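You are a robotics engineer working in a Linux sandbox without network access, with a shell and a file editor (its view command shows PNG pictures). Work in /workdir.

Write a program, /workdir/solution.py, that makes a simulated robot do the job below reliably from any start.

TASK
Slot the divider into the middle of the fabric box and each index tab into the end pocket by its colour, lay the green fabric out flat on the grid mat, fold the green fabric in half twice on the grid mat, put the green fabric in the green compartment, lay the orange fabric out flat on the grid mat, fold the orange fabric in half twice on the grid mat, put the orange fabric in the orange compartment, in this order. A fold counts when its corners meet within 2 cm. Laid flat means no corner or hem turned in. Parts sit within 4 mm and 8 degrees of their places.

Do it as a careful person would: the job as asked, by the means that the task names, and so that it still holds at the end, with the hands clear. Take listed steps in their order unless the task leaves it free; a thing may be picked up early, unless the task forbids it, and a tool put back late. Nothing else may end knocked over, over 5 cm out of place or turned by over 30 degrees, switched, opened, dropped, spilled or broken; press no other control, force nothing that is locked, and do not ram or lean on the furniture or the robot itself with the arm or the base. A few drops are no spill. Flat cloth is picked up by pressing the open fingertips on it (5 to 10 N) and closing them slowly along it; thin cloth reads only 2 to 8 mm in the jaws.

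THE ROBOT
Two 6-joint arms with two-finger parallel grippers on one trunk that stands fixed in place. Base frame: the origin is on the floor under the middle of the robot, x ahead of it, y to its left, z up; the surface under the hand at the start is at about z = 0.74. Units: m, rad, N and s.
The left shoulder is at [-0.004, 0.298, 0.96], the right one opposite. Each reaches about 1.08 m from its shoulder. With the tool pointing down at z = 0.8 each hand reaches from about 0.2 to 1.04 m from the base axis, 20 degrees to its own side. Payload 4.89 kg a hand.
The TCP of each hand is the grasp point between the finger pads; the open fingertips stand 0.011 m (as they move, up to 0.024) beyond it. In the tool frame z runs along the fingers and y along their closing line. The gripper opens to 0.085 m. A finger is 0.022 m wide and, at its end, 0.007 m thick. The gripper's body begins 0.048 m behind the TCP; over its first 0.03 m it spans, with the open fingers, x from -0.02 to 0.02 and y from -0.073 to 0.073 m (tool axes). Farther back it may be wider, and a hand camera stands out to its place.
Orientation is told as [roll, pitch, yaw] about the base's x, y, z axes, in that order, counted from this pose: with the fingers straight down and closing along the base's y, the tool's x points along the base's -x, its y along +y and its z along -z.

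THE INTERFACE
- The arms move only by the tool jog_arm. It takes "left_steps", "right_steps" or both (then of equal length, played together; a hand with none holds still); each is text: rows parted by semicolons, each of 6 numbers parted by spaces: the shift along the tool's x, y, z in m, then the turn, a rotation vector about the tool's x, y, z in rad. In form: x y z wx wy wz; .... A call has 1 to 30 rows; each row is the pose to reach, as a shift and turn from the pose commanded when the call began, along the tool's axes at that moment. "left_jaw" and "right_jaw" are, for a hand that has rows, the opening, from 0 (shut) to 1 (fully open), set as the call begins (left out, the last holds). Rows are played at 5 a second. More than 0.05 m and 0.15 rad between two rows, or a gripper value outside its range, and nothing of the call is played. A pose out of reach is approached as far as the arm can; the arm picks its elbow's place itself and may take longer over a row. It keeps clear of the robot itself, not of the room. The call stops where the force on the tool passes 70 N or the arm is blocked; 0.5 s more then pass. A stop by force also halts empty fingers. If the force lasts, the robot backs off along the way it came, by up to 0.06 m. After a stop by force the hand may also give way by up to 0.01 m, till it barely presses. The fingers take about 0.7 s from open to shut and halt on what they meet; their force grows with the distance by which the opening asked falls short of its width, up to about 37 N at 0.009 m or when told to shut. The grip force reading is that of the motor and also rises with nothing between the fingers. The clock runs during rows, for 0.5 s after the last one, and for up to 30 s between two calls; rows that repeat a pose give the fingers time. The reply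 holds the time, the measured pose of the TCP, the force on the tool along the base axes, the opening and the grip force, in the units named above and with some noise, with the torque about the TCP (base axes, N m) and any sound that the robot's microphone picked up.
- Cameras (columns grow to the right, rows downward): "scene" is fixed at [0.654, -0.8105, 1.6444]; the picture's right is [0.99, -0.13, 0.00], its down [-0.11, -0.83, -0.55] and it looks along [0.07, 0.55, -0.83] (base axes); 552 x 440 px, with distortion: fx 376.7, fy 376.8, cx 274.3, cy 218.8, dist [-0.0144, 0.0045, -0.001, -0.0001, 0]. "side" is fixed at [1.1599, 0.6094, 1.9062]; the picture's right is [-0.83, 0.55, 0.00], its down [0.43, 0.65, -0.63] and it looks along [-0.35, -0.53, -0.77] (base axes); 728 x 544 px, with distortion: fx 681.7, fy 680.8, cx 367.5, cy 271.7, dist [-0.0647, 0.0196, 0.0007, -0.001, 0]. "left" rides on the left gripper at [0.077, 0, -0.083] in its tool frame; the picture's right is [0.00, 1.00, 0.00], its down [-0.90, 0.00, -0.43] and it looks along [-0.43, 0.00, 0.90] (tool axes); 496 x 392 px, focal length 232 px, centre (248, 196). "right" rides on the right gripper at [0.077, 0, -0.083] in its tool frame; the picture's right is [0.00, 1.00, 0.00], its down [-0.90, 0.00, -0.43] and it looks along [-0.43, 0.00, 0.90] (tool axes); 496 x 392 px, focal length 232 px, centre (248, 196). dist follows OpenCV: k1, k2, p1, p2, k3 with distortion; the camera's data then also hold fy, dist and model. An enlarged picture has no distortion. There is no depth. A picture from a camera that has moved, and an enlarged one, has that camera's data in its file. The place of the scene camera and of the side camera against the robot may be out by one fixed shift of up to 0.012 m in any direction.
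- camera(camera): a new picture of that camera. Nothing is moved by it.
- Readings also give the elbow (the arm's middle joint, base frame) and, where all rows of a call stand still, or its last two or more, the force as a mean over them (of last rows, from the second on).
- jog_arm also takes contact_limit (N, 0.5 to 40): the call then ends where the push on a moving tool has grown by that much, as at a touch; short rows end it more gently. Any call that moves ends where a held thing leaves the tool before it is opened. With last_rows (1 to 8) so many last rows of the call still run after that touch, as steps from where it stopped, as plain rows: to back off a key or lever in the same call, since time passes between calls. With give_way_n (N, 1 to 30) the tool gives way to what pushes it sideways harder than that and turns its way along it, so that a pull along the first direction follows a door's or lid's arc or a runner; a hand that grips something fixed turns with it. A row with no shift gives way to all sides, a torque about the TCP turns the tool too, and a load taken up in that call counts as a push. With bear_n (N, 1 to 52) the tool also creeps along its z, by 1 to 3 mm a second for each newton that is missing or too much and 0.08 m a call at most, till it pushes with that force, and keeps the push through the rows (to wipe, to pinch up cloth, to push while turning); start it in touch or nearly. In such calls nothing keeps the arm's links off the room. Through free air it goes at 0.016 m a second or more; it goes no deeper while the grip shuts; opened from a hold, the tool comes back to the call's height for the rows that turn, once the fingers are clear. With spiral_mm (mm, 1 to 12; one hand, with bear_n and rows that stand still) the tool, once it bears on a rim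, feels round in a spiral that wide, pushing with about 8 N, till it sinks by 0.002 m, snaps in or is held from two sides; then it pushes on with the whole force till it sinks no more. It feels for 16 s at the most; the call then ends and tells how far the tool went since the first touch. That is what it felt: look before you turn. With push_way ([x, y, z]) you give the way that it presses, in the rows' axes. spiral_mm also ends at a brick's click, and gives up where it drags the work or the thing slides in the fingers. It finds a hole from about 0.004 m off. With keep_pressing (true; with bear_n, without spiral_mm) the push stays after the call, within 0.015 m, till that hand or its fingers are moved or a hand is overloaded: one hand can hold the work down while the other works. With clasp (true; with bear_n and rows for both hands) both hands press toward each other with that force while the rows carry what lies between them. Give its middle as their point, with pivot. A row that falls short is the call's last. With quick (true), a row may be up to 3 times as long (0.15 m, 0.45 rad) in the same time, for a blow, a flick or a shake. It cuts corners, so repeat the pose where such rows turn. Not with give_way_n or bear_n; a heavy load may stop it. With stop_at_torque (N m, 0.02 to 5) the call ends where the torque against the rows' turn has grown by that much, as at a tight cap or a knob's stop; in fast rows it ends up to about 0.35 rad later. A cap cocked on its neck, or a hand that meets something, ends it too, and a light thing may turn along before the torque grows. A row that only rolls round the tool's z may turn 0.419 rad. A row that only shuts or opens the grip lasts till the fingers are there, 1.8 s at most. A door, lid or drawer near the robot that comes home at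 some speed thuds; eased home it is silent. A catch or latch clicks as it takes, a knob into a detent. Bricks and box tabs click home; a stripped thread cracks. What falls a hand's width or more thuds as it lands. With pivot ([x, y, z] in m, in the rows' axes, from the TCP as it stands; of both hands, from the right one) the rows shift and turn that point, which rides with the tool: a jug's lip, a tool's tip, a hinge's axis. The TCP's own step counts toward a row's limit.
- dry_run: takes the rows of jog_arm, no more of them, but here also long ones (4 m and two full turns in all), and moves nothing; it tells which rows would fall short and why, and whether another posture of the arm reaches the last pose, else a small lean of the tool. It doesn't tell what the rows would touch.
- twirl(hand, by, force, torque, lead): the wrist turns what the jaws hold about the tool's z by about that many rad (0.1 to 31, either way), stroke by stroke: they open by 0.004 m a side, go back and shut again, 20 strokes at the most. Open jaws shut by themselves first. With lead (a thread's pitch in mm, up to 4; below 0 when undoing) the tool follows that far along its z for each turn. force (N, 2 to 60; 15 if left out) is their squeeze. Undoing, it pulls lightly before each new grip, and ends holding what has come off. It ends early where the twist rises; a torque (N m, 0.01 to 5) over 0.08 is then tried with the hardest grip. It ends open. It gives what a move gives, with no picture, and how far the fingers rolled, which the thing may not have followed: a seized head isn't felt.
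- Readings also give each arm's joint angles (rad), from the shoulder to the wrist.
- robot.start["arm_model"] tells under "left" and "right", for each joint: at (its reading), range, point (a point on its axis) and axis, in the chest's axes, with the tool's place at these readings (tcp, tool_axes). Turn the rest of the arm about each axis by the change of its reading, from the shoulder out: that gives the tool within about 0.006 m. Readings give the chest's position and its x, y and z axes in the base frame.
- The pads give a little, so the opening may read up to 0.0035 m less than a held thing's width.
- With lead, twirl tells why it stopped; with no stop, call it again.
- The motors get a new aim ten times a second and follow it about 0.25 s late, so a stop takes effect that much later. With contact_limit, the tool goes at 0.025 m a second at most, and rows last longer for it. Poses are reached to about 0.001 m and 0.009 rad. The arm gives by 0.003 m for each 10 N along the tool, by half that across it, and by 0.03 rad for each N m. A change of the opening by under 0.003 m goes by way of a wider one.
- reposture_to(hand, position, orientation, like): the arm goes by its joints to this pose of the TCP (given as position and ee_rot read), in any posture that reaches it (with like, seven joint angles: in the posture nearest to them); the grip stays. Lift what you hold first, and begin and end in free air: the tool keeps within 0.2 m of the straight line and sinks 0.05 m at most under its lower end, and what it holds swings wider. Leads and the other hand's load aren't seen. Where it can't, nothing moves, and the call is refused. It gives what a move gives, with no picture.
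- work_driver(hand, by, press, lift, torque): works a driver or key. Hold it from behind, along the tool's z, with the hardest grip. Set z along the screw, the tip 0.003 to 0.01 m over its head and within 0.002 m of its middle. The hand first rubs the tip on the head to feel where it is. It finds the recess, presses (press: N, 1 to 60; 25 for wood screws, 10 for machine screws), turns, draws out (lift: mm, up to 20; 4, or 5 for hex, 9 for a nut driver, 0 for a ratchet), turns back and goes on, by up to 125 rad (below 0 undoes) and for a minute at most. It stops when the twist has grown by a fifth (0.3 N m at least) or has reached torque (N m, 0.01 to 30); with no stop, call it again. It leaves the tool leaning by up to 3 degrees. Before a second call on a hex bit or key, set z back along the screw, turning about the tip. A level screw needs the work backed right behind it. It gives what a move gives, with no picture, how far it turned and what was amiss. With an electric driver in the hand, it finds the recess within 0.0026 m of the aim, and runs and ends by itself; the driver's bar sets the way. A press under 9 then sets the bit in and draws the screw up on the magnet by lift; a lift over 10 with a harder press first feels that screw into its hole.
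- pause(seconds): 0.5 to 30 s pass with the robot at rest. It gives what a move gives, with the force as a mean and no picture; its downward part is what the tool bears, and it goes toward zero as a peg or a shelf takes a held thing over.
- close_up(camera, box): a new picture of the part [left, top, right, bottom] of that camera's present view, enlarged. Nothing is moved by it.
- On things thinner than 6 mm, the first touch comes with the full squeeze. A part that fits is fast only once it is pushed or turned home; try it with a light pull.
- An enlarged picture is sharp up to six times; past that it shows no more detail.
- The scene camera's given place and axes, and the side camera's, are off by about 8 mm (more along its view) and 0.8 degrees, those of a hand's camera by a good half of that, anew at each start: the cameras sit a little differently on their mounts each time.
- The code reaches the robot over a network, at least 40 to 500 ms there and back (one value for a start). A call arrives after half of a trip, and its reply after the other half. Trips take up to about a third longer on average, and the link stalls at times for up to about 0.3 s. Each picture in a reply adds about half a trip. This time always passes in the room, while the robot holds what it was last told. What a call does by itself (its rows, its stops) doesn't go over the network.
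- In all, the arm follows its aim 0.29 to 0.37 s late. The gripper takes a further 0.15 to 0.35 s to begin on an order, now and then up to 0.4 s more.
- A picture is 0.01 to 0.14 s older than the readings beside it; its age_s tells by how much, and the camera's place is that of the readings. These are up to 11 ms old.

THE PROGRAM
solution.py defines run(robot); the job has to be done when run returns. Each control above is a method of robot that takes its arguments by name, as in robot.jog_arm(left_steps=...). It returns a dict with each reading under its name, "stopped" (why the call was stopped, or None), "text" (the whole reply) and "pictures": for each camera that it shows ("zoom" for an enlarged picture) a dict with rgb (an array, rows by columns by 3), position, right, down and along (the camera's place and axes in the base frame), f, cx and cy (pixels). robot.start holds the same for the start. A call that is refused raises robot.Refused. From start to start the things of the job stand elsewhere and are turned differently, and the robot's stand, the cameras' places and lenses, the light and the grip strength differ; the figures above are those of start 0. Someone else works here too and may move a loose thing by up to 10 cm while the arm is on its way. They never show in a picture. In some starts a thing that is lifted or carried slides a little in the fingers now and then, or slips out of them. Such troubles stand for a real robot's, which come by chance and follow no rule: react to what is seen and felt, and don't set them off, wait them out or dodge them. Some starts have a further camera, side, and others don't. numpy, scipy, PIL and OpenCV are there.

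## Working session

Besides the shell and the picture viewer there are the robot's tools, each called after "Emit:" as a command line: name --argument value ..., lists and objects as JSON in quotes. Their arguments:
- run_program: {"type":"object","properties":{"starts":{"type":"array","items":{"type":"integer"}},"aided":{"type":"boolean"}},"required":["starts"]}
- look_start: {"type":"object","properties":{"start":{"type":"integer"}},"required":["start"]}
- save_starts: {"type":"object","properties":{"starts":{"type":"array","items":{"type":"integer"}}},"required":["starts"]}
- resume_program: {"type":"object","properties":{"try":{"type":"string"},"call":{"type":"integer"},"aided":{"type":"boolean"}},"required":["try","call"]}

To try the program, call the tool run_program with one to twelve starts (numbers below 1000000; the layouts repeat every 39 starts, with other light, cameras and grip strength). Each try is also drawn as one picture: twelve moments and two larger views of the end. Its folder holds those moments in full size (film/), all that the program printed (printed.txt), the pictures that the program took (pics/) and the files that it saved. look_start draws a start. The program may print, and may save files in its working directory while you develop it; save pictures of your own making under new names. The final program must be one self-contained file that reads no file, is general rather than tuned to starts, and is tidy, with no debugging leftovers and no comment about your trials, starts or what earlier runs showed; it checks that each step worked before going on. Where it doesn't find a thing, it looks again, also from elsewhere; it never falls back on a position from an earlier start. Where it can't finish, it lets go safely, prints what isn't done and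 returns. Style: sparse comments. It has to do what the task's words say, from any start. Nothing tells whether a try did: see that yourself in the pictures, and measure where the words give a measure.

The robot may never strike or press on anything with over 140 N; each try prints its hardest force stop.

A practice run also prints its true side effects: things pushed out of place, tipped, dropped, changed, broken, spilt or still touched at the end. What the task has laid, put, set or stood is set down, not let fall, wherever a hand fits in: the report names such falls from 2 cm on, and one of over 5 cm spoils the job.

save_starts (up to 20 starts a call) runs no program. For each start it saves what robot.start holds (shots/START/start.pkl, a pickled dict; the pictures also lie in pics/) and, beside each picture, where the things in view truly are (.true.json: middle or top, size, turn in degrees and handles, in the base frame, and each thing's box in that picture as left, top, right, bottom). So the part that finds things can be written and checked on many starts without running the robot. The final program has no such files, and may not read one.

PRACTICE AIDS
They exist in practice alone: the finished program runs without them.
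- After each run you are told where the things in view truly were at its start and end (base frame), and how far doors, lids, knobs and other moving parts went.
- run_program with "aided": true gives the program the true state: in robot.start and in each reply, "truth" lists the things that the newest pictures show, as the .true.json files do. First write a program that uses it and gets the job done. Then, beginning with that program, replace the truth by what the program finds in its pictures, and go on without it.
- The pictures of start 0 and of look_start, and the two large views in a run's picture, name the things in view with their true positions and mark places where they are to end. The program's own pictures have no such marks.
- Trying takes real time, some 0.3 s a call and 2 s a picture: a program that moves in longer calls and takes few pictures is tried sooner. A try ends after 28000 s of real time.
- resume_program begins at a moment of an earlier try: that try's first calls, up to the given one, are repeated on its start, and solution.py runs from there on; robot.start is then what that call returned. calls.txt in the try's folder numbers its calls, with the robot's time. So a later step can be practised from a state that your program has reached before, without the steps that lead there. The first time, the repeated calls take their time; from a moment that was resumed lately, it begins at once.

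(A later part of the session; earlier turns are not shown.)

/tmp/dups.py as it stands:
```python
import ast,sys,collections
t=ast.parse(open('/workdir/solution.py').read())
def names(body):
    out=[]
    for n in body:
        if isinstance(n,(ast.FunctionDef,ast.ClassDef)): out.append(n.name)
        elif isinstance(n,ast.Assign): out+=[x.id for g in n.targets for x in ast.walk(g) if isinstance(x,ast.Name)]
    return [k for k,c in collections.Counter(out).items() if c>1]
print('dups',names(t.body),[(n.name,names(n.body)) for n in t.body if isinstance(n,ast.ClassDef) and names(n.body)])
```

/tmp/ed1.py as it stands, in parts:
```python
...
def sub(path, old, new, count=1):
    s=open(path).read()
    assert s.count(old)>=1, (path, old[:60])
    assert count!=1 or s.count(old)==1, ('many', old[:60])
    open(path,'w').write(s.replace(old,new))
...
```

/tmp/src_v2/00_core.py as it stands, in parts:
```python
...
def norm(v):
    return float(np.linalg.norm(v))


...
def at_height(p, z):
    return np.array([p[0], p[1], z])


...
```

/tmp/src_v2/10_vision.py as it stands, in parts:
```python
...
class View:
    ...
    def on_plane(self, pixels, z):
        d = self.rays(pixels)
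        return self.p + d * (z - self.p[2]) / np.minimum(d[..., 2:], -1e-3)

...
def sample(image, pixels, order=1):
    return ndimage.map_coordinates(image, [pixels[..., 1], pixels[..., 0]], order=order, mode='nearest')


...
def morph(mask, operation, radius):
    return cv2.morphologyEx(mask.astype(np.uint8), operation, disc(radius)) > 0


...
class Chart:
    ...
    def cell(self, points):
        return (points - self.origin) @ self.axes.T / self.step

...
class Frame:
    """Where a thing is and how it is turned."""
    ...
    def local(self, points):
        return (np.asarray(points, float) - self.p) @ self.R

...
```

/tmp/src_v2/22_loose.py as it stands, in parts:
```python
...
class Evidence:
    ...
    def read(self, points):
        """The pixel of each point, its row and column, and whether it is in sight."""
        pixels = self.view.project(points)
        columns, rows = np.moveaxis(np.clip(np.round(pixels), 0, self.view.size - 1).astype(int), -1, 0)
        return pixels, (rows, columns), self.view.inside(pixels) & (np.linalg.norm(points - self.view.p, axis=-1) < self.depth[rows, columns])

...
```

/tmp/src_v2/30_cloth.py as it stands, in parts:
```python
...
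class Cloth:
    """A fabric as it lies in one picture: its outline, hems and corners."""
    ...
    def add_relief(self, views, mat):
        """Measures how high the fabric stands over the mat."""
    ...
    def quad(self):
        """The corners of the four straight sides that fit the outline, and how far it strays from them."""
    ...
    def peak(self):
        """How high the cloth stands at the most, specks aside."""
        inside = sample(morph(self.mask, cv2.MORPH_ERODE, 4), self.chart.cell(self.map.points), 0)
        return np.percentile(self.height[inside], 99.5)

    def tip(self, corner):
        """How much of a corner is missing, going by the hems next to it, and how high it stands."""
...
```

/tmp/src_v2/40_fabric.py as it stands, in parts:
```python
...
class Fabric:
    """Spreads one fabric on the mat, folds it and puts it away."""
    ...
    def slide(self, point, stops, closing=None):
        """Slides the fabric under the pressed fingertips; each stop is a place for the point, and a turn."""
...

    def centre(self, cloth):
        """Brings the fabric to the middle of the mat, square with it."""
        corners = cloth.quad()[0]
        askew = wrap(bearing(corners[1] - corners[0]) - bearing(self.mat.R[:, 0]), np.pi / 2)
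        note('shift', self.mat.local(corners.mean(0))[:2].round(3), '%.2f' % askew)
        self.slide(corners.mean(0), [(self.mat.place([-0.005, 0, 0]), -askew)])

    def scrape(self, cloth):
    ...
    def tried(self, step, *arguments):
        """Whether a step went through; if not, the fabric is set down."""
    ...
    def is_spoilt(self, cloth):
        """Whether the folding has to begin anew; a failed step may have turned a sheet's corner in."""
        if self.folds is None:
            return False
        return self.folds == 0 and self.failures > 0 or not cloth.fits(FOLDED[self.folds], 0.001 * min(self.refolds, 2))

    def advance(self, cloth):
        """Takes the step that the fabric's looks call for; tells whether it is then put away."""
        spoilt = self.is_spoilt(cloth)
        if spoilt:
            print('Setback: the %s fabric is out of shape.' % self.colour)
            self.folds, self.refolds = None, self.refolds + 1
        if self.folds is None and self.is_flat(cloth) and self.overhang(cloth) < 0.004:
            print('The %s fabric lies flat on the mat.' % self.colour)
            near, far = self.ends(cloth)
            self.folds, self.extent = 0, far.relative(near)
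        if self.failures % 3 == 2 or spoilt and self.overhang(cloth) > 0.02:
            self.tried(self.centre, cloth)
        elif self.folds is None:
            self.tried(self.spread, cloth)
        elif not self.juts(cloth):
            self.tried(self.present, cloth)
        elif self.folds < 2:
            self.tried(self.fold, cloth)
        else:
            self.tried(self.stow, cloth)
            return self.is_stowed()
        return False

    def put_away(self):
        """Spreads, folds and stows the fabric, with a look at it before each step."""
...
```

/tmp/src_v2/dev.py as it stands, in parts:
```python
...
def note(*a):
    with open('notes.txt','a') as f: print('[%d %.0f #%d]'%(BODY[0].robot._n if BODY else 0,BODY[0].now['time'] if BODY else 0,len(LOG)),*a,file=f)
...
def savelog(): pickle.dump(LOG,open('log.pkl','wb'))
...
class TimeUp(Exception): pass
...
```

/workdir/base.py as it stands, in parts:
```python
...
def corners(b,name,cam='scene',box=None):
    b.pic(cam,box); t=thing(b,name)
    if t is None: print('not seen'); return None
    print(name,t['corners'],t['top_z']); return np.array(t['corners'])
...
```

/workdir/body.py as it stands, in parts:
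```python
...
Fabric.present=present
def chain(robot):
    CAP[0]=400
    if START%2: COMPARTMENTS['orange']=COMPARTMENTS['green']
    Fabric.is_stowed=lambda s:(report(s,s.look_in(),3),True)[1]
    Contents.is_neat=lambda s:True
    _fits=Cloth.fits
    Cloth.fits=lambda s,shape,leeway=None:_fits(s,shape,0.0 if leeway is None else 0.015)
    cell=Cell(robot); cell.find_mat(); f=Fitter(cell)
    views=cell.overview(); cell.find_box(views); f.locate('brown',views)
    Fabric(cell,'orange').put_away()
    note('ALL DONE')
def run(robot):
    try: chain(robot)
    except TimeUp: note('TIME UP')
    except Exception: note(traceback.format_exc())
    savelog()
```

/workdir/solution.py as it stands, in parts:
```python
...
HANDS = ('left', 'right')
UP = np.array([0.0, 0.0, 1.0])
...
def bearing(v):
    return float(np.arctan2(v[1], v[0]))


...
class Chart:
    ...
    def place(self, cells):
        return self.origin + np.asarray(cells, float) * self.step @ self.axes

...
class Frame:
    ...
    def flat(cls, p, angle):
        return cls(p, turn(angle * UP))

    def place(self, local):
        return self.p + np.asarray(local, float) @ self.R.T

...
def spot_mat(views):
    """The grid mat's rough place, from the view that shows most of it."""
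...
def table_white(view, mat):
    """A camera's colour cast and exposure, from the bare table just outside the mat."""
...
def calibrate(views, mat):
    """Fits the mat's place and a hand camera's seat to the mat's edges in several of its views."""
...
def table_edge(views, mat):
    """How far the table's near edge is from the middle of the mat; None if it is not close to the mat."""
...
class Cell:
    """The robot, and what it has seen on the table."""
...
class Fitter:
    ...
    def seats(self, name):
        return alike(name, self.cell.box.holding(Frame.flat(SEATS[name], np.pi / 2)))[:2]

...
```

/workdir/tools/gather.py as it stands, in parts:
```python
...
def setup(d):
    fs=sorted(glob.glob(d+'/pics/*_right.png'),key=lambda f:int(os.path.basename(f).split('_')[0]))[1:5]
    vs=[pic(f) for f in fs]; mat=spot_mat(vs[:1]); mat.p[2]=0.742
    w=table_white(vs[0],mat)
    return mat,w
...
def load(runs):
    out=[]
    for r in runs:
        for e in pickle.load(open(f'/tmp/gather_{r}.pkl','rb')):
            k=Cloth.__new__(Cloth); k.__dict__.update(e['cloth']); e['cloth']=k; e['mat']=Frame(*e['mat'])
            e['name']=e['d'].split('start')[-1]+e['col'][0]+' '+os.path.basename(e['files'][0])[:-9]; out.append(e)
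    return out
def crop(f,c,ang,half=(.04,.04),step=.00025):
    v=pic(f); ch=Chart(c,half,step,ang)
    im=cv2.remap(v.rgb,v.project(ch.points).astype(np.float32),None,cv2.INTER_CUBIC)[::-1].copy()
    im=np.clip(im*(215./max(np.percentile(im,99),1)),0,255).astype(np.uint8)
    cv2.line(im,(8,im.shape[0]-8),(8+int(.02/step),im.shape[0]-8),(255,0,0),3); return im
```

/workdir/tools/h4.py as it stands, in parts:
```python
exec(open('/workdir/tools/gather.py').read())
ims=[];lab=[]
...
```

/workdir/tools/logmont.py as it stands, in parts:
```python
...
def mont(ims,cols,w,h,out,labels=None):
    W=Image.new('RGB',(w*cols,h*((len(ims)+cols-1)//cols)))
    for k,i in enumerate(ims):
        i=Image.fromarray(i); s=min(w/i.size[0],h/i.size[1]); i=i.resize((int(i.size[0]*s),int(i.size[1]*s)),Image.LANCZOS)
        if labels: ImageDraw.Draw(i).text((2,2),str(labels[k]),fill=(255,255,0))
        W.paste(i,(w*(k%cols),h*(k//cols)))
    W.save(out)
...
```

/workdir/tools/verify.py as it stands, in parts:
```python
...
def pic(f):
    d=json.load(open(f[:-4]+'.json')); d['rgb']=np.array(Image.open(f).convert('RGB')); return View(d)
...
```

View /workdir/view/b.png

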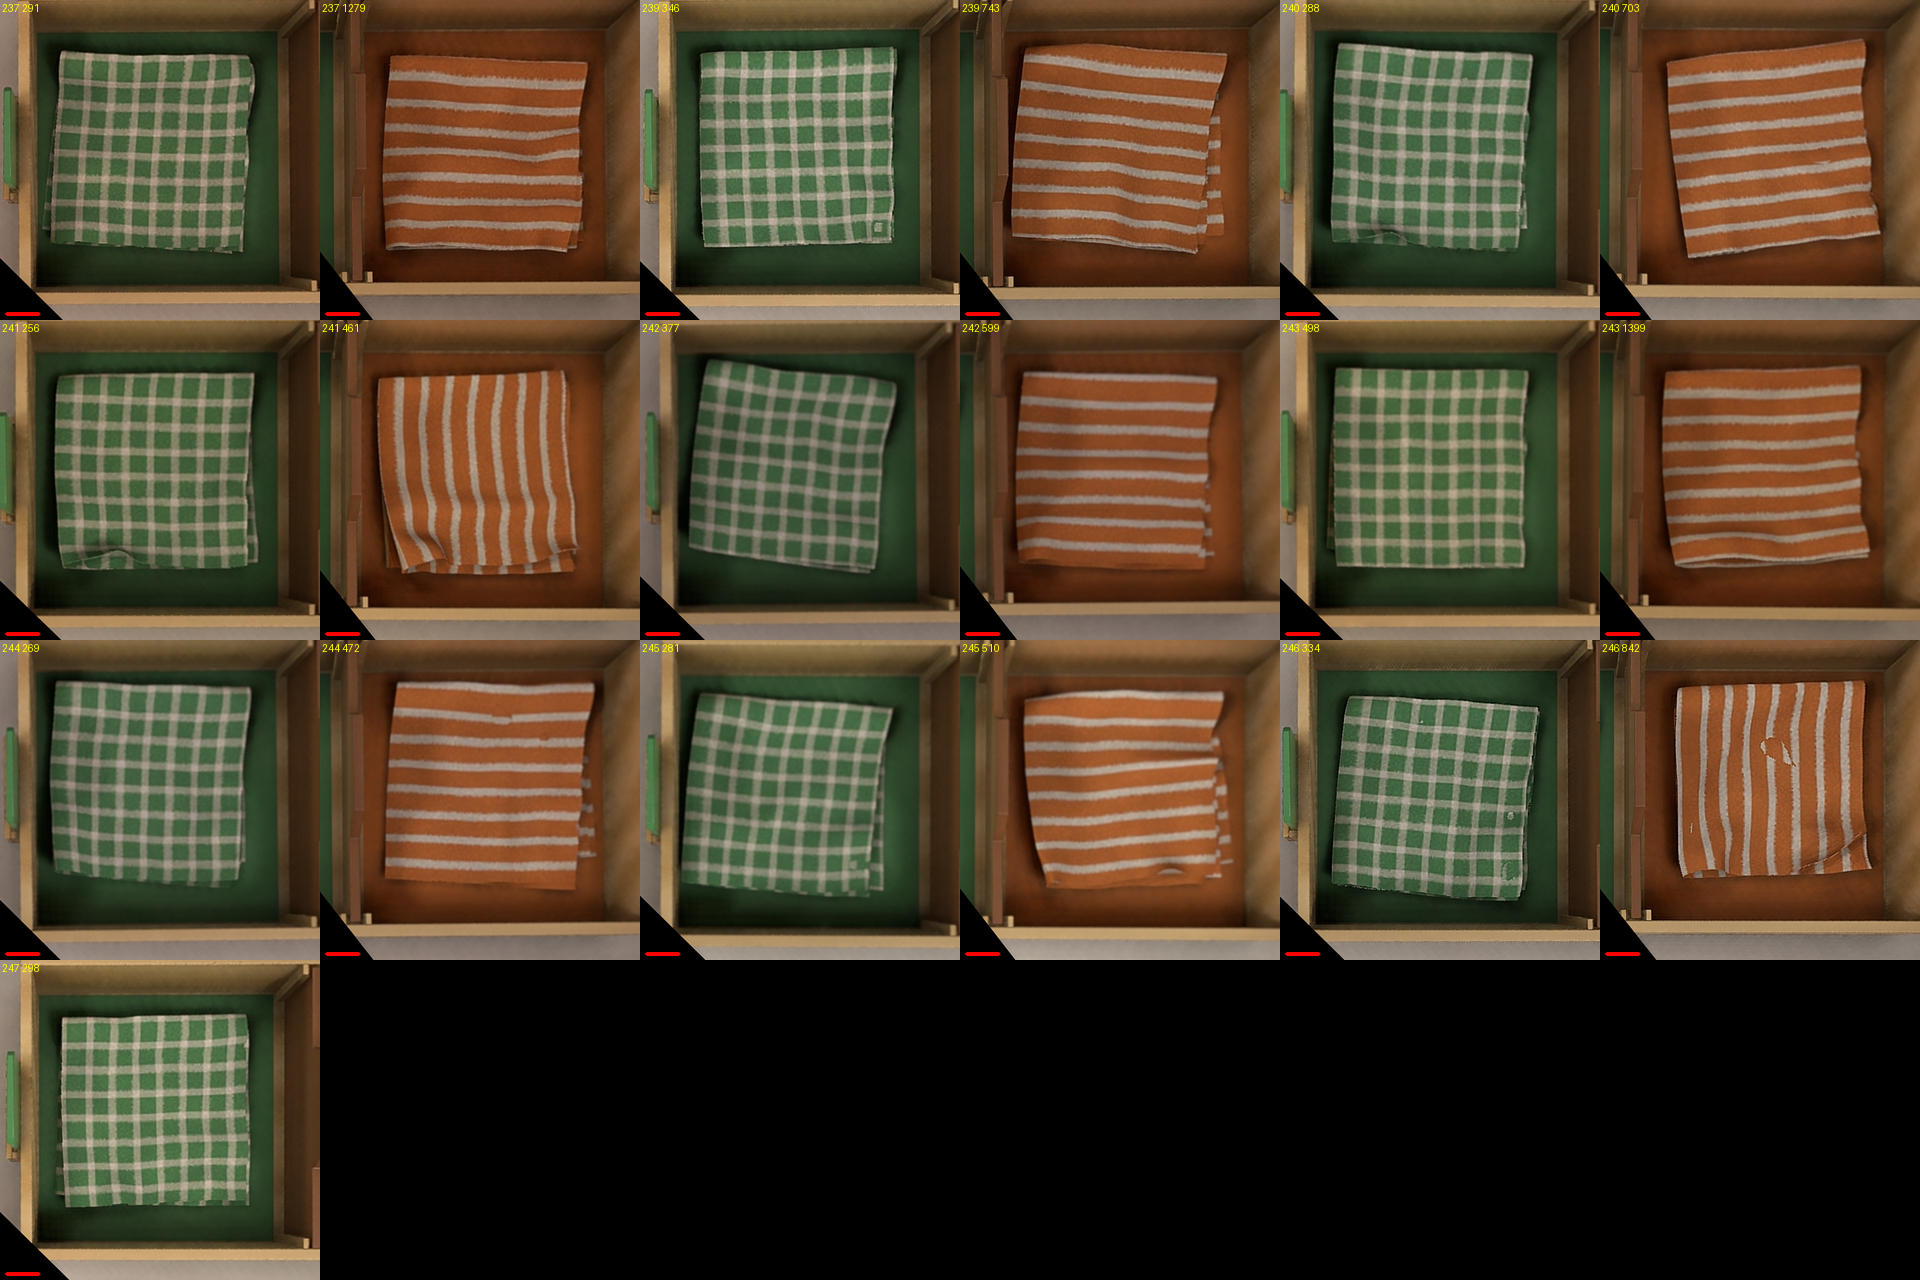

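View /workdir/view/a.png

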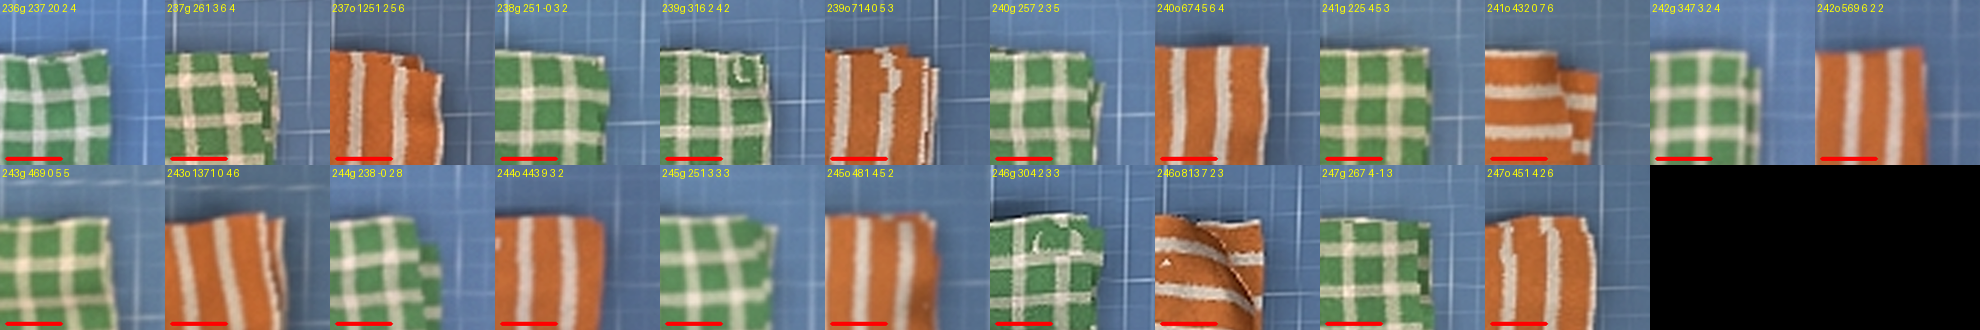

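```bash
cd /workdir; cat tools/v4.py | cut -c1-220; timeout 60 python tools/v4.py 036 239o 244o 245o 246o 242o 241o | tail -3; cp view/a.png view/b.png; f=$(ls runs/036_start247/pics/*zoom.png | sort -V | tail -1); echo $f; cp $f view/a.png
```

```text
__name__='x'
exec(open('/workdir/tools/verify.py').read())
ims,labels=[],[]
def crop(v,c,ang,half=.04):
    ch=Chart(c,(half,half),.00025,ang)
    im=cv2.remap(v.rgb,v.project(ch.points).astype(np.float32),None,cv2.INTER_CUBIC)[::-1].copy()
    im=np.clip(im*(215./np.percentile(im,99)),0,255).astype(np.uint8)
    cv2.line(im,(8,im.shape[0]-8),(88,im.shape[0]-8),(255,0,0),3); return im
for arg in sys.argv[2:]:
    s,k=arg[:-1],'go'.index(arg[-1]); sv,after=stages(f'/workdir/runs/{sys.argv[1]}_start{s}')[k]
    for t in sv[-2:-1]:
        v=pic(t[0]); c=Cloth(v,('green','orange')[k],v.on_plane(v.size/2.,.746)); q=c.quad()[0]; p=max(q,key=lambda p:p@(MATF.R[:,0]+MATF.R[:,1]))
        p=p+.2*(q.mean(0)-p)
        for f in t[:1]+t[2:]: ims.append(crop(pic(f),p,np.radians(-9))); labels.append(arg+' '+os.path.basename(f)[:-9])
    v=pic(after[0]); c=v.on_plane(v.size/2.,.752)+MATF.R@[.042,-.045,0]
    ims.append(crop(v,c,np.radians(-99))); labels.append(arg+' stowed')
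mont(ims,6,320,320,'/workdir/view/a.png',labels)
runs/036_start247/pics/480_zoom.png
```

View /workdir/view/b.png

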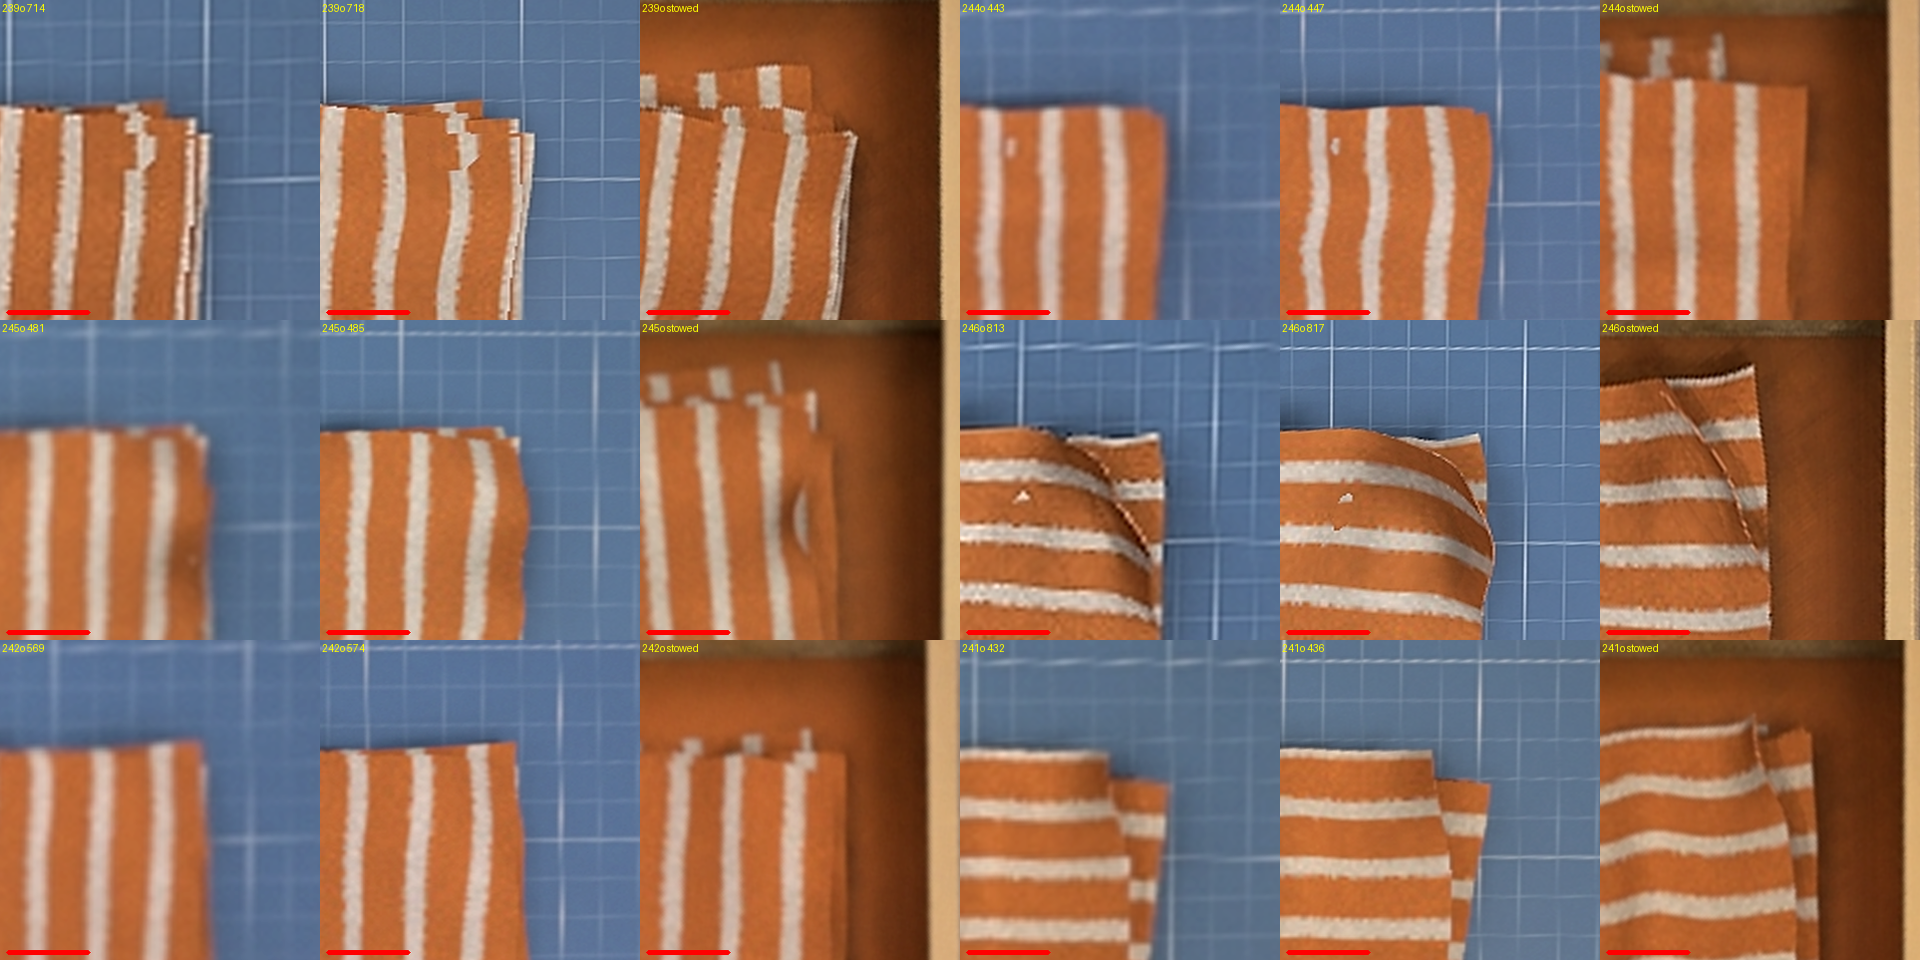

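View /workdir/view/a.png

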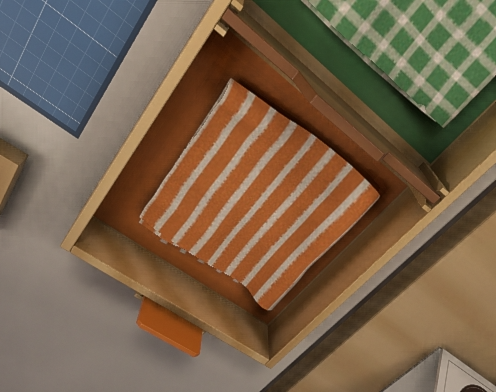

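```bash
cd /workdir; cat > tools/h5.py <<'E'
exec(open('/workdir/tools/gather.py').read())
E=[e for e in load(['033','034','036']) if e['kind']==2]
k=int(sys.argv[1])
for e in E[k::6]:
    vs=[pic(f) for f in e['files']]
    for v in vs: v.white=e['white']
    mat=e['mat']; mat=Frame(at_height(mat.p,.7396),mat.R)
    try:
        c=Cloth(vs[0],e['col'],at_height(e['near'],.7416)); c.add_relief(vs,mat)
        p=max(c.quad()[0],key=lambda p:p@(mat.R[:,0]+mat.R[:,1]))
        inside = sample(morph(c.mask, cv2.MORPH_ERODE, 2), c.chart.cell(c.map.points), 0)
        d=np.linalg.norm(c.map.points-p,axis=2)
        print(e['name'].replace(' ','_'),'edge' if mat.local(c.middle)[0]<-.1 else 'mat','%.1f %.1f %.1f'%(1000*c.tip(p)[1],1000*np.percentile(c.height[inside&(d<.04)],85),1000*c.peak()),flush=True)
    except Exception as x: print(e['name'],'ERR',x)
E
seq 0 5 | OMP_NUM_THREADS=1 OPENBLAS_NUM_THREADS=1 timeout 100 xargs -P 6 -n 1 python tools/h5.py > /tmp/h5.txt; wc -l /tmp/h5.txt; grep ' mat ' /tmp/h5.txt | sort -k4 -n -r | head -12; echo; grep ' edge ' /tmp/h5.txt | sort -k4 -n -r | head -8
python - <<'E'
exec(open('/workdir/tools/gather.py').read())
ims=[]
for f in ('runs/036_start247/pics/480_zoom.png','runs/036_start240/pics/703_zoom.png','runs/036_start243/pics/1399_zoom.png'):
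    v=pic(f); ims.append(crop(f,v.on_plane(v.size/2.,.752),np.radians(-99),(.085,.085),.0003))
mont(ims,3,566,566,'view/a.png',['247','240','243'])
E
```

```text
107 /tmp/h5.txt
246o_813 mat 31.9 30.0 30.0
239o_714 mat 31.2 30.0 31.1
243o_1371 mat 18.5 19.1 31.0
214o_666 mat 21.7 18.2 19.6
240o_674 mat 16.7 17.2 18.3
246g_304 mat 17.3 17.0 20.9
220o_497 mat 14.7 16.0 26.4
237o_1251 mat 16.0 15.3 16.4
221o_411 mat 20.2 15.1 30.3
239g_316 mat 30.0 15.0 26.6
247o_451 mat 14.4 13.7 14.6
214g_471 mat 12.9 13.1 30.1

246g_315 edge 18.0 17.7 20.1
246o_825 edge 18.4 15.9 17.9
243o_1382 edge 15.5 15.7 17.1
240o_686 edge 15.8 15.6 16.7
237o_1262 edge 14.9 15.5 16.3
221o_422 edge 15.0 14.3 21.1
214o_677 edge 16.0 14.0 15.5
220o_508 edge 12.2 12.3 17.4
```

View /workdir/view/a.png

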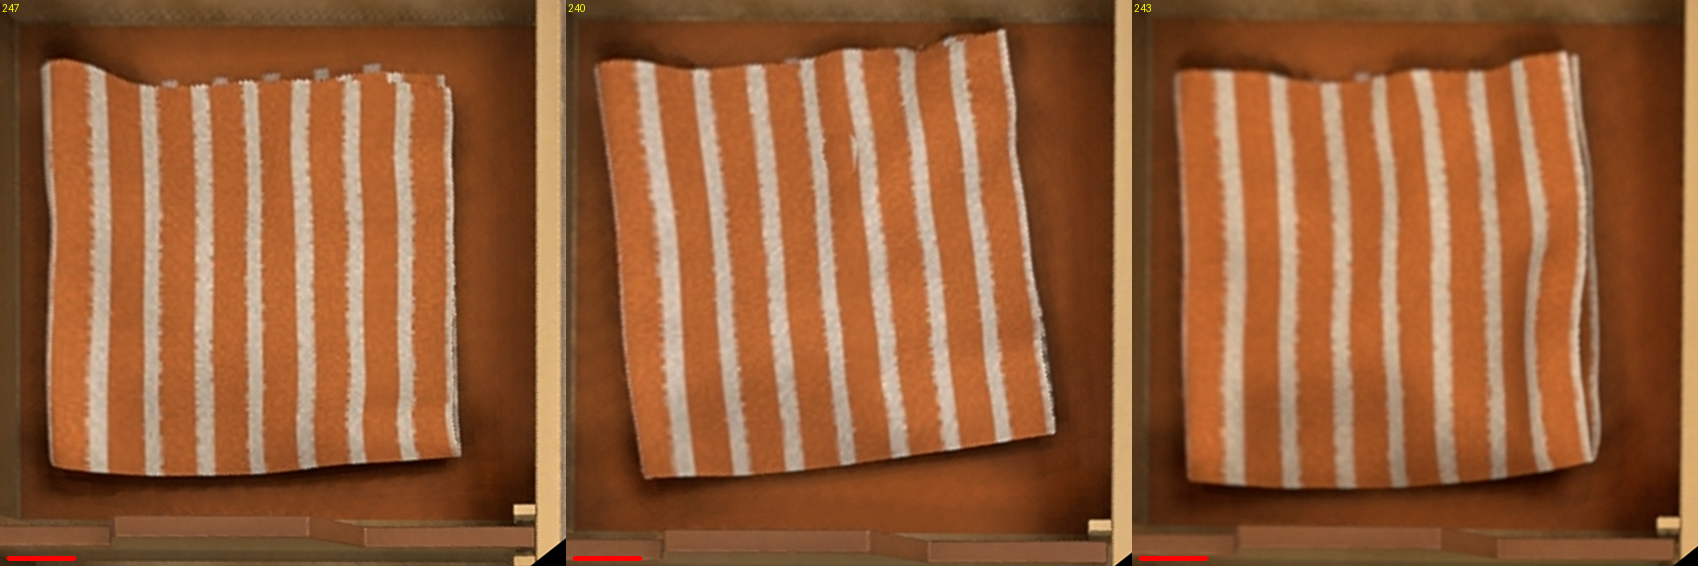

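```bash
cd /workdir; python - <<'E'
exec(open('/workdir/tools/gather.py').read())
E=[e for e in load(['036']) if '236o' in e['name']]
for e in E[:12]: print(e['name'],e['kind'],e['mat'].local(e['cloth'].middle)[:2].round(3),round(e['cloth'].area,4))
E
awk 'NR>=250 && NR<=420 && NR%10==0' runs/036_start236/calls.txt | cut -c1-70; cat src/50_job.py; sed -n '/^class Cell/,/def find_box/p' src/35_cell.py; cat mk.sh; grep -n 'CAP' src/dev*.py | cut -c1-200
```

```text
236o 274 None [ 0.135 -0.323] 0.0165
236o 298 None [-0.025 -0.03 ] 0.0279
236o 323 None [0.008 0.008] 0.0474
236o 337 0 [-0.017 -0.002] 0.0528
236o 354 0 [-0.043  0.028] 0.0532
236o 365 0 [-0.005 -0.   ] 0.0537
236o 377 None [-0.076  0.042] 0.0482
236o 388 0 [-0.017 -0.001] 0.0538
236o 400 None [-0.076  0.042] 0.0482
236o 411 0 [-0.017  0.   ] 0.0538
236o 423 None [-0.078  0.041] 0.049
236o 434 0 [-0.014  0.   ] 0.0538
250 446.6 s jog_arm
260 460.5 s jog_arm
270 481.2 s jog_arm
280 496.5 s close_up
290 519.6 s jog_arm
300 530.5 s jog_arm
310 553.6 s jog_arm
320 567.0 s close_up
330 583.7 s jog_arm
340 597.5 s jog_arm
350 610.9 s jog_arm
360 623.6 s jog_arm
370 638.3 s jog_arm
380 653.1 s jog_arm
390 667.3 s close_up
400 681.9 s jog_arm
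410 695.2 s close_up
420 710.4 s jog_arm


# ---------------------------------------------------------------- the job

def run(robot):
    cell = Cell(robot)
    fitter, fabrics = Fitter(cell), []
    left = ['slot in the %s' % NAMES[name] for name in PARTS] + ['spread, fold and stow the %s fabric' % colour for colour in COMPARTMENTS]
    try:
        cell.find_mat()
        for name in PARTS:
            fitter.slot(name)
            print('Done: %s.' % left.pop(0))
        for colour in COMPARTMENTS:
            fabrics.append(Fabric(cell, colour))
            fabrics[-1].put_away()
            print('Done: %s.' % left.pop(0))
    except Exception as trouble:
        note('GAVE UP', traceback.format_exc())
        print('Stopped: %s. Not done: %s.' % (trouble, '; '.join(left)))
    for worker in [fitter] + fabrics:
        with contextlib.suppress(Trouble):
            worker.set_down()
    with contextlib.suppress(Trouble):
        cell.body.travel({hand: cell.park(hand) for hand in HANDS}, dict.fromkeys(HANDS, FULL_OPEN))
    if not left:
        print('All done.')
class Cell:
    """The robot, and what it has seen on the table."""

    def __init__(self, robot):
        self.body = Body(robot)
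        self.eyes = Eyes(self.body)
        self.chance = np.random.default_rng(0)
        self.mat = self.box = self.brink = None
        self.parts, self.racks = {}, {}

    def park(self, hand):
        return at_height(self.body.arms[hand].base + [0.44, -0.3 if hand == 'left' else -0.08, 0], TABLE_GUESS + 0.31), TOOL_DOWN

    def viewpoint(self, hand, target, swing, tilt, distance, roll=0.0):
        """The pose from which a hand's camera looks outward and down at a target."""
        ahead = turn(swing * UP) @ self.body.arms[hand].outward(target)
        return self.eyes.aimed(hand, target, ahead * np.sin(tilt) - UP * np.cos(tilt), distance, turn(roll * UP) @ np.cross(UP, ahead))

    def view_of(self, target, swing, tilt, distance, roll=0.0, size=None):
        """A picture of a target by the right hand, from as near the given direction as it can get."""
        for less, more in ((1.0, 0.0), (0.7, 0.1), (0.4, 0.2), (0.0, 0.3), (0.0, 0.6)):
            poses = {'right': self.viewpoint('right', target, swing * less, min(tilt + more, 1.1), distance, roll * less), 'left': self.park('left')}
            if self.body.room(poses) > 0.03:
                self.body.travel(poses, dict.fromkeys(HANDS, FULL_OPEN))
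                return self.eyes.look('right', size and [target], size)
        raise Trouble('a place is out of sight')

    def touch(self, point):
        """The height of the table at a point, by feel."""
        body, (p, R) = self.body, (at_height(point, TABLE_GUESS + FINGERTIP), upright(np.cross(UP, self.body.arms['right'].outward(point))))
        body.travel({'right': (p + 0.07 * UP, R)}, {'right': 0.02})
        body.move('right', p + 0.012 * UP, R, 0.12)
        for _ in range(4):
            body.stay(['right'], 7, bear_n=6)
            if body.force('right')[2] > 4:
                height = body.pose('right')[0][2] - FINGERTIP
                body.move('right', p + 0.07 * UP, R)
                return height
        raise Trouble('the table was not felt')

    def find_mat(self):
        """Finds the mat, and by it the colour casts of the cameras and the seat of the right one."""
        eyes, mat = self.eyes, spot_mat(self.eyes.first.values())
        for y in (0.0, -0.3, 0.2, None):
            if mat:
                break
            if y is None:
                raise Trouble('the mat was not found')
            mat = spot_mat([self.view_of(np.array([0.7, y, TABLE_GUESS]), 0.0, 0.3, 0.5)] + [eyes.look(camera) for camera in eyes.fixed])
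        table = self.touch(mat.p)
        note('table %.4f' % table)
        views = [self.view_of(mat.p, 0.0, 0.09, 0.42)]
        mat = spot_mat(views) or mat
        mat.p[2] = table
        eyes.white['right'] = views[0].white = table_white(views[0], mat)
        eyes.white['left'] = table_white(eyes.look('left'), mat)
        if any(eyes.white[hand] is None for hand in HANDS):
            raise Trouble('the table round the mat was not seen')
        views += [self.view_of(mat.p, *way) for way in ((1.05, 0.26, 0.33, -2.45), (-1.2, 0.26, 0.36, 2.6), (0.0, 0.44, 0.34, 2.6))]
        self.mat, eyes.seats['right'] = calibrate(views, mat)
        self.brink = table_edge(views, self.mat) or table_edge(self.overview(3), self.mat)
        if self.brink is None:
            raise Trouble("the table's edge was not found")
        note('mat', self.mat.p, np.degrees(bearing(self.mat.R[:, 0])), eyes.seats['right'], self.brink, eyes.white)

    def overview(self, attempt=0):
        """Two wide views of the table; further attempts look farther round the mat."""
        u, v = ((0.06, -0.03), (0.1, -0.25), (0.08, 0.2), (-0.1, -0.1))[attempt % 4]
        return [self.view_of(self.mat.place([u, v, 0]), swing, 0.5, 0.5) for swing in (0.6, -0.6)]

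    def scene(self, but=None, hands=False):
        """The solid things, each as a shape and a frame."""
        things = [(BOX, self.box)] if self.box and but != 'box' else []
        things += [(PARTS[name], frame) for name, frame in self.parts.items() if name != but]
        return things + [(hand_shape(self.body.width(hand)), Frame(*self.body.pose(hand))) for hand in HANDS if hands]

    def obstacles(self, but=None):
        return self.scene(but) + [(RACKS[name], frame) for name, frame in self.racks.items()]

    def spot_box(self, views):
        """Looks for the box in these views, first where it last was; what is in it moves along."""
        found, best = None, 0.4
        for frame in ([self.box] if self.box else []) + spot_box(views, self.mat.p[2]):
            frame, share = fit(views, BOX, frame, (0.02, 0.001, 0.003, 0.05), (0.02, 0.01, 0.005, 0.0025, 0.0015), self.scene('box'))
            note('box', frame.p, np.degrees(bearing(frame.R[:, 0])).round(1), '%.2f' % share)
            if share > best:
                found, best = frame, share
            if best > 0.68:
                break
        if found:
            self.move_box(found)
        return bool(found)

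    def move_box(self, frame):
        for name, part in self.parts.items():
            if self.box and (np.abs(self.box.local(part.p)) < BOX.high + 0.002).all():
                self.parts[name] = frame.holding(self.box.relative(part))
        self.box = frame

    def find_box(self, views=()):
cat src/[0-9]*.py src/dev.py body.py > solution.py
python3 -m py_compile solution.py
src/dev.py:50:CAP=[1e9]
src/dev.py:67:    if f.body.now['time']>CAP[0]+200*(folds is not None or bool(f.is_flat(c))) and folds!=3: raise TimeUp()
```

```bash
cd /workdir; python - <<'E'
exec(open('/tmp/ed1.py').read())
p='src/40_fabric.py'
sub(p,'''    def centre(self, cloth):
        """Brings the fabric to the middle of the mat, square with it."""''','''    def centre(self, cloth, swing=0.0):
        """Brings the fabric to the middle of the mat, square with it; a swing brings another hem to the front."""''')
sub(p,'''        self.slide(corners.mean(0), [(self.mat.place([-0.005, 0, 0]), -askew)])
''','''        stops = [(self.mat.place([-0.02, -0.02, 0]), angle - askew) for angle in (0.0, swing) if swing]
        self.slide(corners.mean(0), stops + [(self.mat.place([-0.005, 0, 0]), swing - askew)])
''')
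sub(p,'''        spoilt = self.is_spoilt(cloth)
''','''        spoilt = self.is_spoilt(cloth)
        swing = np.pi / 2 if spoilt and self.folds == 0 else 0.0
''')
sub(p,'''            self.tried(self.centre, cloth)
''','''            self.tried(self.centre, cloth, swing)
''')
exec(open('/workdir/tools/gather.py').read())
d='/workdir/runs/036_start236'
fs=sorted(glob.glob(d+'/pics/*_right.png'),key=lambda f:int(os.path.basename(f).split('_')[0]))[1:5]
vs=[pic(f) for f in fs]; mat=spot_mat(vs[:1]); mat.p[2]=.7396; w=table_white(vs[0],mat)
for v in vs: v.white=w
mat,seat=calibrate(vs,mat); brink=table_edge(vs,mat); print(mat.p,np.degrees(bearing(mat.R[:,0])),seat,brink,w)
open('body.py','w').write(f'''
def chain(robot):
    import time; wall=time.time()
    cell=Cell(robot); t0=cell.body.now['time']
    cell.mat=Frame.flat(np.array({mat.p.tolist()}),{float(bearing(mat.R[:,0]))}); cell.brink={float(brink)}
    cell.eyes.seats['right']=np.array({np.array(seat).tolist()})
    for h in HANDS: cell.eyes.white[h]=np.array({np.array(w).tolist()})
    cell.box=Frame.flat(np.array([.805,.055,.7385]),np.radians(-9))
    f=Fabric(cell,'orange'); f.folds=0; f.extent=Frame.flat(np.array([-.235,0,0]),0.)
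    _advance=Fabric.advance
    def advance(s,c):
        if s.folds==1 or cell.body.now['time']>t0+115 or time.time()-wall>260: raise TimeUp()
        return _advance(s,c)
    Fabric.advance=advance
    cell.find_heap=lambda colour:cell.mat.place([-.07,.04,0])
    f.put_away()
def run(robot):
    try: chain(robot)
    except TimeUp: note('TIME UP')
    except Exception: note(traceback.format_exc())
    savelog()
''')
E
python final.py; python /tmp/dups.py; python /tmp/unused.py solution.py; cp solution.py /tmp/final_v3.py; diff /tmp/final_v2.py /tmp/final_v3.py; sh mk.sh; sed -n '40,70p' src/dev.py | cut -c1-200; sed -n '372,379p' runs/036_start236/calls.txt | cut -c1-60
```

```text
[ 0.7249 -0.2249  0.7396] -8.929320530827951 [-0.0004 -0.0018 -0.0153  0.0043 -0.0079  0.0019] 0.18988415120850344 [1.1666 1.15   1.1571]
dups [] []
2545 lines; longest 165
2181,2182c2181,2182
<     def centre(self, cloth):
<         """Brings the fabric to the middle of the mat, square with it."""
---
>     def centre(self, cloth, swing=0.0):
>         """Brings the fabric to the middle of the mat, square with it; a swing brings another hem to the front."""
2185c2185,2186
<         self.slide(corners.mean(0), [(self.mat.place([-0.005, 0, 0]), -askew)])
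---
>         stops = [(self.mat.place([-0.02, -0.02, 0]), angle - askew) for angle in (0.0, swing) if swing]
>         self.slide(corners.mean(0), stops + [(self.mat.place([-0.005, 0, 0]), swing - askew)])
2479a2481
>         swing = np.pi / 2 if spoilt and self.folds == 0 else 0.0
2488c2490
<             self.tried(self.centre, cloth)
---
>             self.tried(self.centre, cloth, swing)
        if e['tag']=='survey': e[key]=x; break
_play=Body.play
def play(self,paths,jaws=None,**o):
    r=_play(self,paths,jaws,**o)
    for h,pa in paths.items():
        p,R=self.pose(h); dp=norm(p-pa[-1][0]); dr=norm(rotvec(R.T@pa[-1][1]))
        if 'contact_limit' not in o and (r or ((dp>0.008 or dr>0.04) and 'bear_n' not in o)): note('OFF',h,'%.4f %.3f'%(dp,dr),r)
    return r
Body.play=play

CAP=[1e9]
class TimeUp(Exception): pass
def gaps(colour,folds):
    t=thing(TRUTH[0],colour+' fabric')
    if not t or 'corners' not in t: return None
    c=np.array(t['corners']); D=np.linalg.norm(c[:,None]-c,axis=2)*1000
    if folds==0: return np.array([D[i,(i+1)%4] for i in range(4)]+[D[0,2],D[1,3],(t['top_z']-.74)*1000]).round()
    if folds==1: return np.array(min([D[0,1],D[2,3]],[D[1,2],D[3,0]],key=sum)).round()
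    return np.array([D.max(),D[0,1],D[2,3],D[1,2],D[3,0]]).round()
def report(f,c,folds):
    g=None
    if folds==3:
        t=thing(TRUTH[0],f.colour+' fabric'); LOG[-1]['floor']=f.floor().pose
        note('STOWED',f.colour,g,t and ((f.floor().local(t['centre'])*1000).round(),(f.floor().local(t['corners']).mean(0)*1000).round(),t['top_z']),(c.sides*1000).round(),'%.2f'%c.fill,c.is_neat())
    elif folds is not None: note('FOLD%d'%folds,f.colour,(np.r_[c.misfit(*FOLDED[folds][:2]),max(c.staggers()),c.breadth(),c.peak()]*1000).round(),c.fits(FOLDED[folds]))
    else: note('cloth %.4f'%c.area,*(((np.array(c.faults())*1000).round(),'FLAT'*bool(f.is_flat(c))) if c.area>.045 else ()))
    mark(folds,'folds')
    if f.body.now['time']>CAP[0]+200*(folds is not None or bool(f.is_flat(c))) and folds!=3: raise TimeUp()
def truly(f,name,frame):
    t=thing(TRUTH[0],NAMES[name])
    return t and ('err',(1000*(frame.place(PARTS[name].middle)-t['centre'])).round(),t['tilt'])
372 643.2 s jog_arm
373 644.5 s jog_arm
374 646.5 s jog_arm
375 646.5 s close_up
376 648.7 s jog_arm
377 648.7 s close_up
378 651.0 s jog_arm
379 651.0 s close_up
```

Emit:
resume_program --try "036_start236" --call 374

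```text
start 236: the program ran to its end; ended at 646 s after 0 calls; force stops 0; side effects: none; picture: runs/037_start236/film.png
truly, at the start (base frame, m): divider middle [1.008, -0.23, 0.779], turned -125.0 degrees; green index tab middle [0.943, -0.246, 0.774], turned -125.0 degrees; orange index tab middle [1.001, -0.164, 0.774], turned -125.0 degrees; green fabric middle [0.62, -0.487, 0.755]; grid mat top [0.725, -0.226, 0.74], turned -99.0 degrees; green compartment top [0.719, 0.069, 0.746], turned -99.0 degrees; orange fabric middle [0.807, -0.548, 0.756]; orange compartment top [0.891, 0.042, 0.746], turned -99.0 degrees; fabric box middle [0.805, 0.055, 0.765], turned -99.0 degrees; doll bodice middle [0.655, 0.319, 0.758], turned -119.0 degrees; doll hat middle [0.743, 0.3, 0.748], turned -99.0 degrees; hat bobble middle [0.576, 0.332, 0.749], turned -99.0 degrees; striped doll stocking middle [0.677, 0.397, 0.758], turned -99.0 degrees; doll flounce middle [0.761, 0.383, 0.747], turned -99.0 degrees; doll shoe middle [0.596, 0.419, 0.747], turned -129.0 degrees
truly, at the end (base frame, m): divider middle [0.805, 0.055, 0.779], turned -99.0 degrees; green index tab middle [0.63, 0.082, 0.79], turned -99.0 degrees; orange index tab middle [0.98, 0.028, 0.79], turned -100.0 degrees; green fabric middle [0.715, 0.072, 0.75]; grid mat top [0.725, -0.226, 0.74], turned -99.0 degrees; green compartment top [0.719, 0.069, 0.746], turned -99.0 degrees; orange fabric middle [0.647, -0.174, 0.743]; orange compartment top [0.891, 0.042, 0.746], turned -99.0 degrees; hat bobble middle [0.576, 0.332, 0.749], turned -99.0 degrees; doll bodice middle [0.655, 0.319, 0.758], turned -119.0 degrees; fabric box middle [0.805, 0.055, 0.765], turned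 -99.0 degrees; doll hat middle [0.743, 0.3, 0.748], turned -99.0 degrees; doll shoe middle [0.596, 0.419, 0.747], turned -129.0 degrees; divider block middle [0.99, -0.217, 0.75], turned -125.0 degrees; striped doll stocking middle [0.677, 0.397, 0.758], turned -99.0 degrees
```

```bash
cd /workdir; cp /tmp/final_v2.py solution.py; tail -8 runs/037_start236/notes.txt | cut -c1-200; grep -n 'robot.start\|\.first\b\|\.fixed\b' src/*.py | cut -c1-190; sed -n '/^class Eyes/,/def look/p' src/10_vision.py
```

```text
  File "solution.py", line 1242, in __init__
    self.eyes = Eyes(self.body)
                ~~~~^^^^^^^^^^^
  File "solution.py", line 582, in __init__
    self.mounts = {hand: Frame(*body.pose(hand)).relative(self.first[hand]) for hand in HANDS}
                                                          ~~~~~~~~~~^^^^^^
KeyError: 'left'

src/00_core.py:172:        self.now = start = robot.start
src/10_vision.py:279:        self.first = {name: View(picture) for name, picture in body.now['pictures'].items()}
src/10_vision.py:280:        self.fixed = [name for name in self.first if name not in HANDS]
src/10_vision.py:283:        self.mounts = {hand: Frame(*body.pose(hand)).relative(self.first[hand]) for hand in HANDS}
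src/10_vision.py:287:        view, box = copy.copy(self.first[camera]), None
src/35_cell.py:47:        eyes, mat = self.eyes, spot_mat(self.eyes.first.values())
src/35_cell.py:53:            mat = spot_mat([self.view_of(np.array([0.7, y, TABLE_GUESS]), 0.0, 0.3, 0.5)] + [eyes.look(camera) for camera in eyes.fixed])
src/dev2.py:6:    mat=spot_mat(list(e.first.values()))
src/dev2.py:23:    for c in e.fixed: e.white[c]=table_white(e.first[c],mat)
src/dev2.py:46:    for c in e.fixed: e.white[c]=table_white(e.first[c],mat)
class Eyes:
    """Takes pictures and corrects them for colour cast and for the hand cameras' seats."""

    def __init__(self, body):
        self.body = body
        self.first = {name: View(picture) for name, picture in body.now['pictures'].items()}
        self.fixed = [name for name in self.first if name not in HANDS]
        self.white = {}
        self.seats = {hand: np.zeros(6) for hand in HANDS}
        self.mounts = {hand: Frame(*body.pose(hand)).relative(self.first[hand]) for hand in HANDS}

    def look(self, camera, points=None, margin=0.02):
```

```bash
cd /workdir; sed -i "s/^    cell=Cell(robot); t0=/    robot.start['pictures']={h:robot.camera(camera=h)['pictures'][h] for h in HANDS}\n    cell=Cell(robot); t0=/" body.py; sh mk.sh; head -6 body.py | cut -c1-120
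```

```text
def chain(robot):
    import time; wall=time.time()
    robot.start['pictures']={h:robot.camera(camera=h)['pictures'][h] for h in HANDS}
    cell=Cell(robot); t0=cell.body.now['time']
    cell.mat=Frame.flat(np.array([0.7248650819359913, -0.22487672094700112, 0.7396]),-0.15584604322887557); cell.brink=0
```

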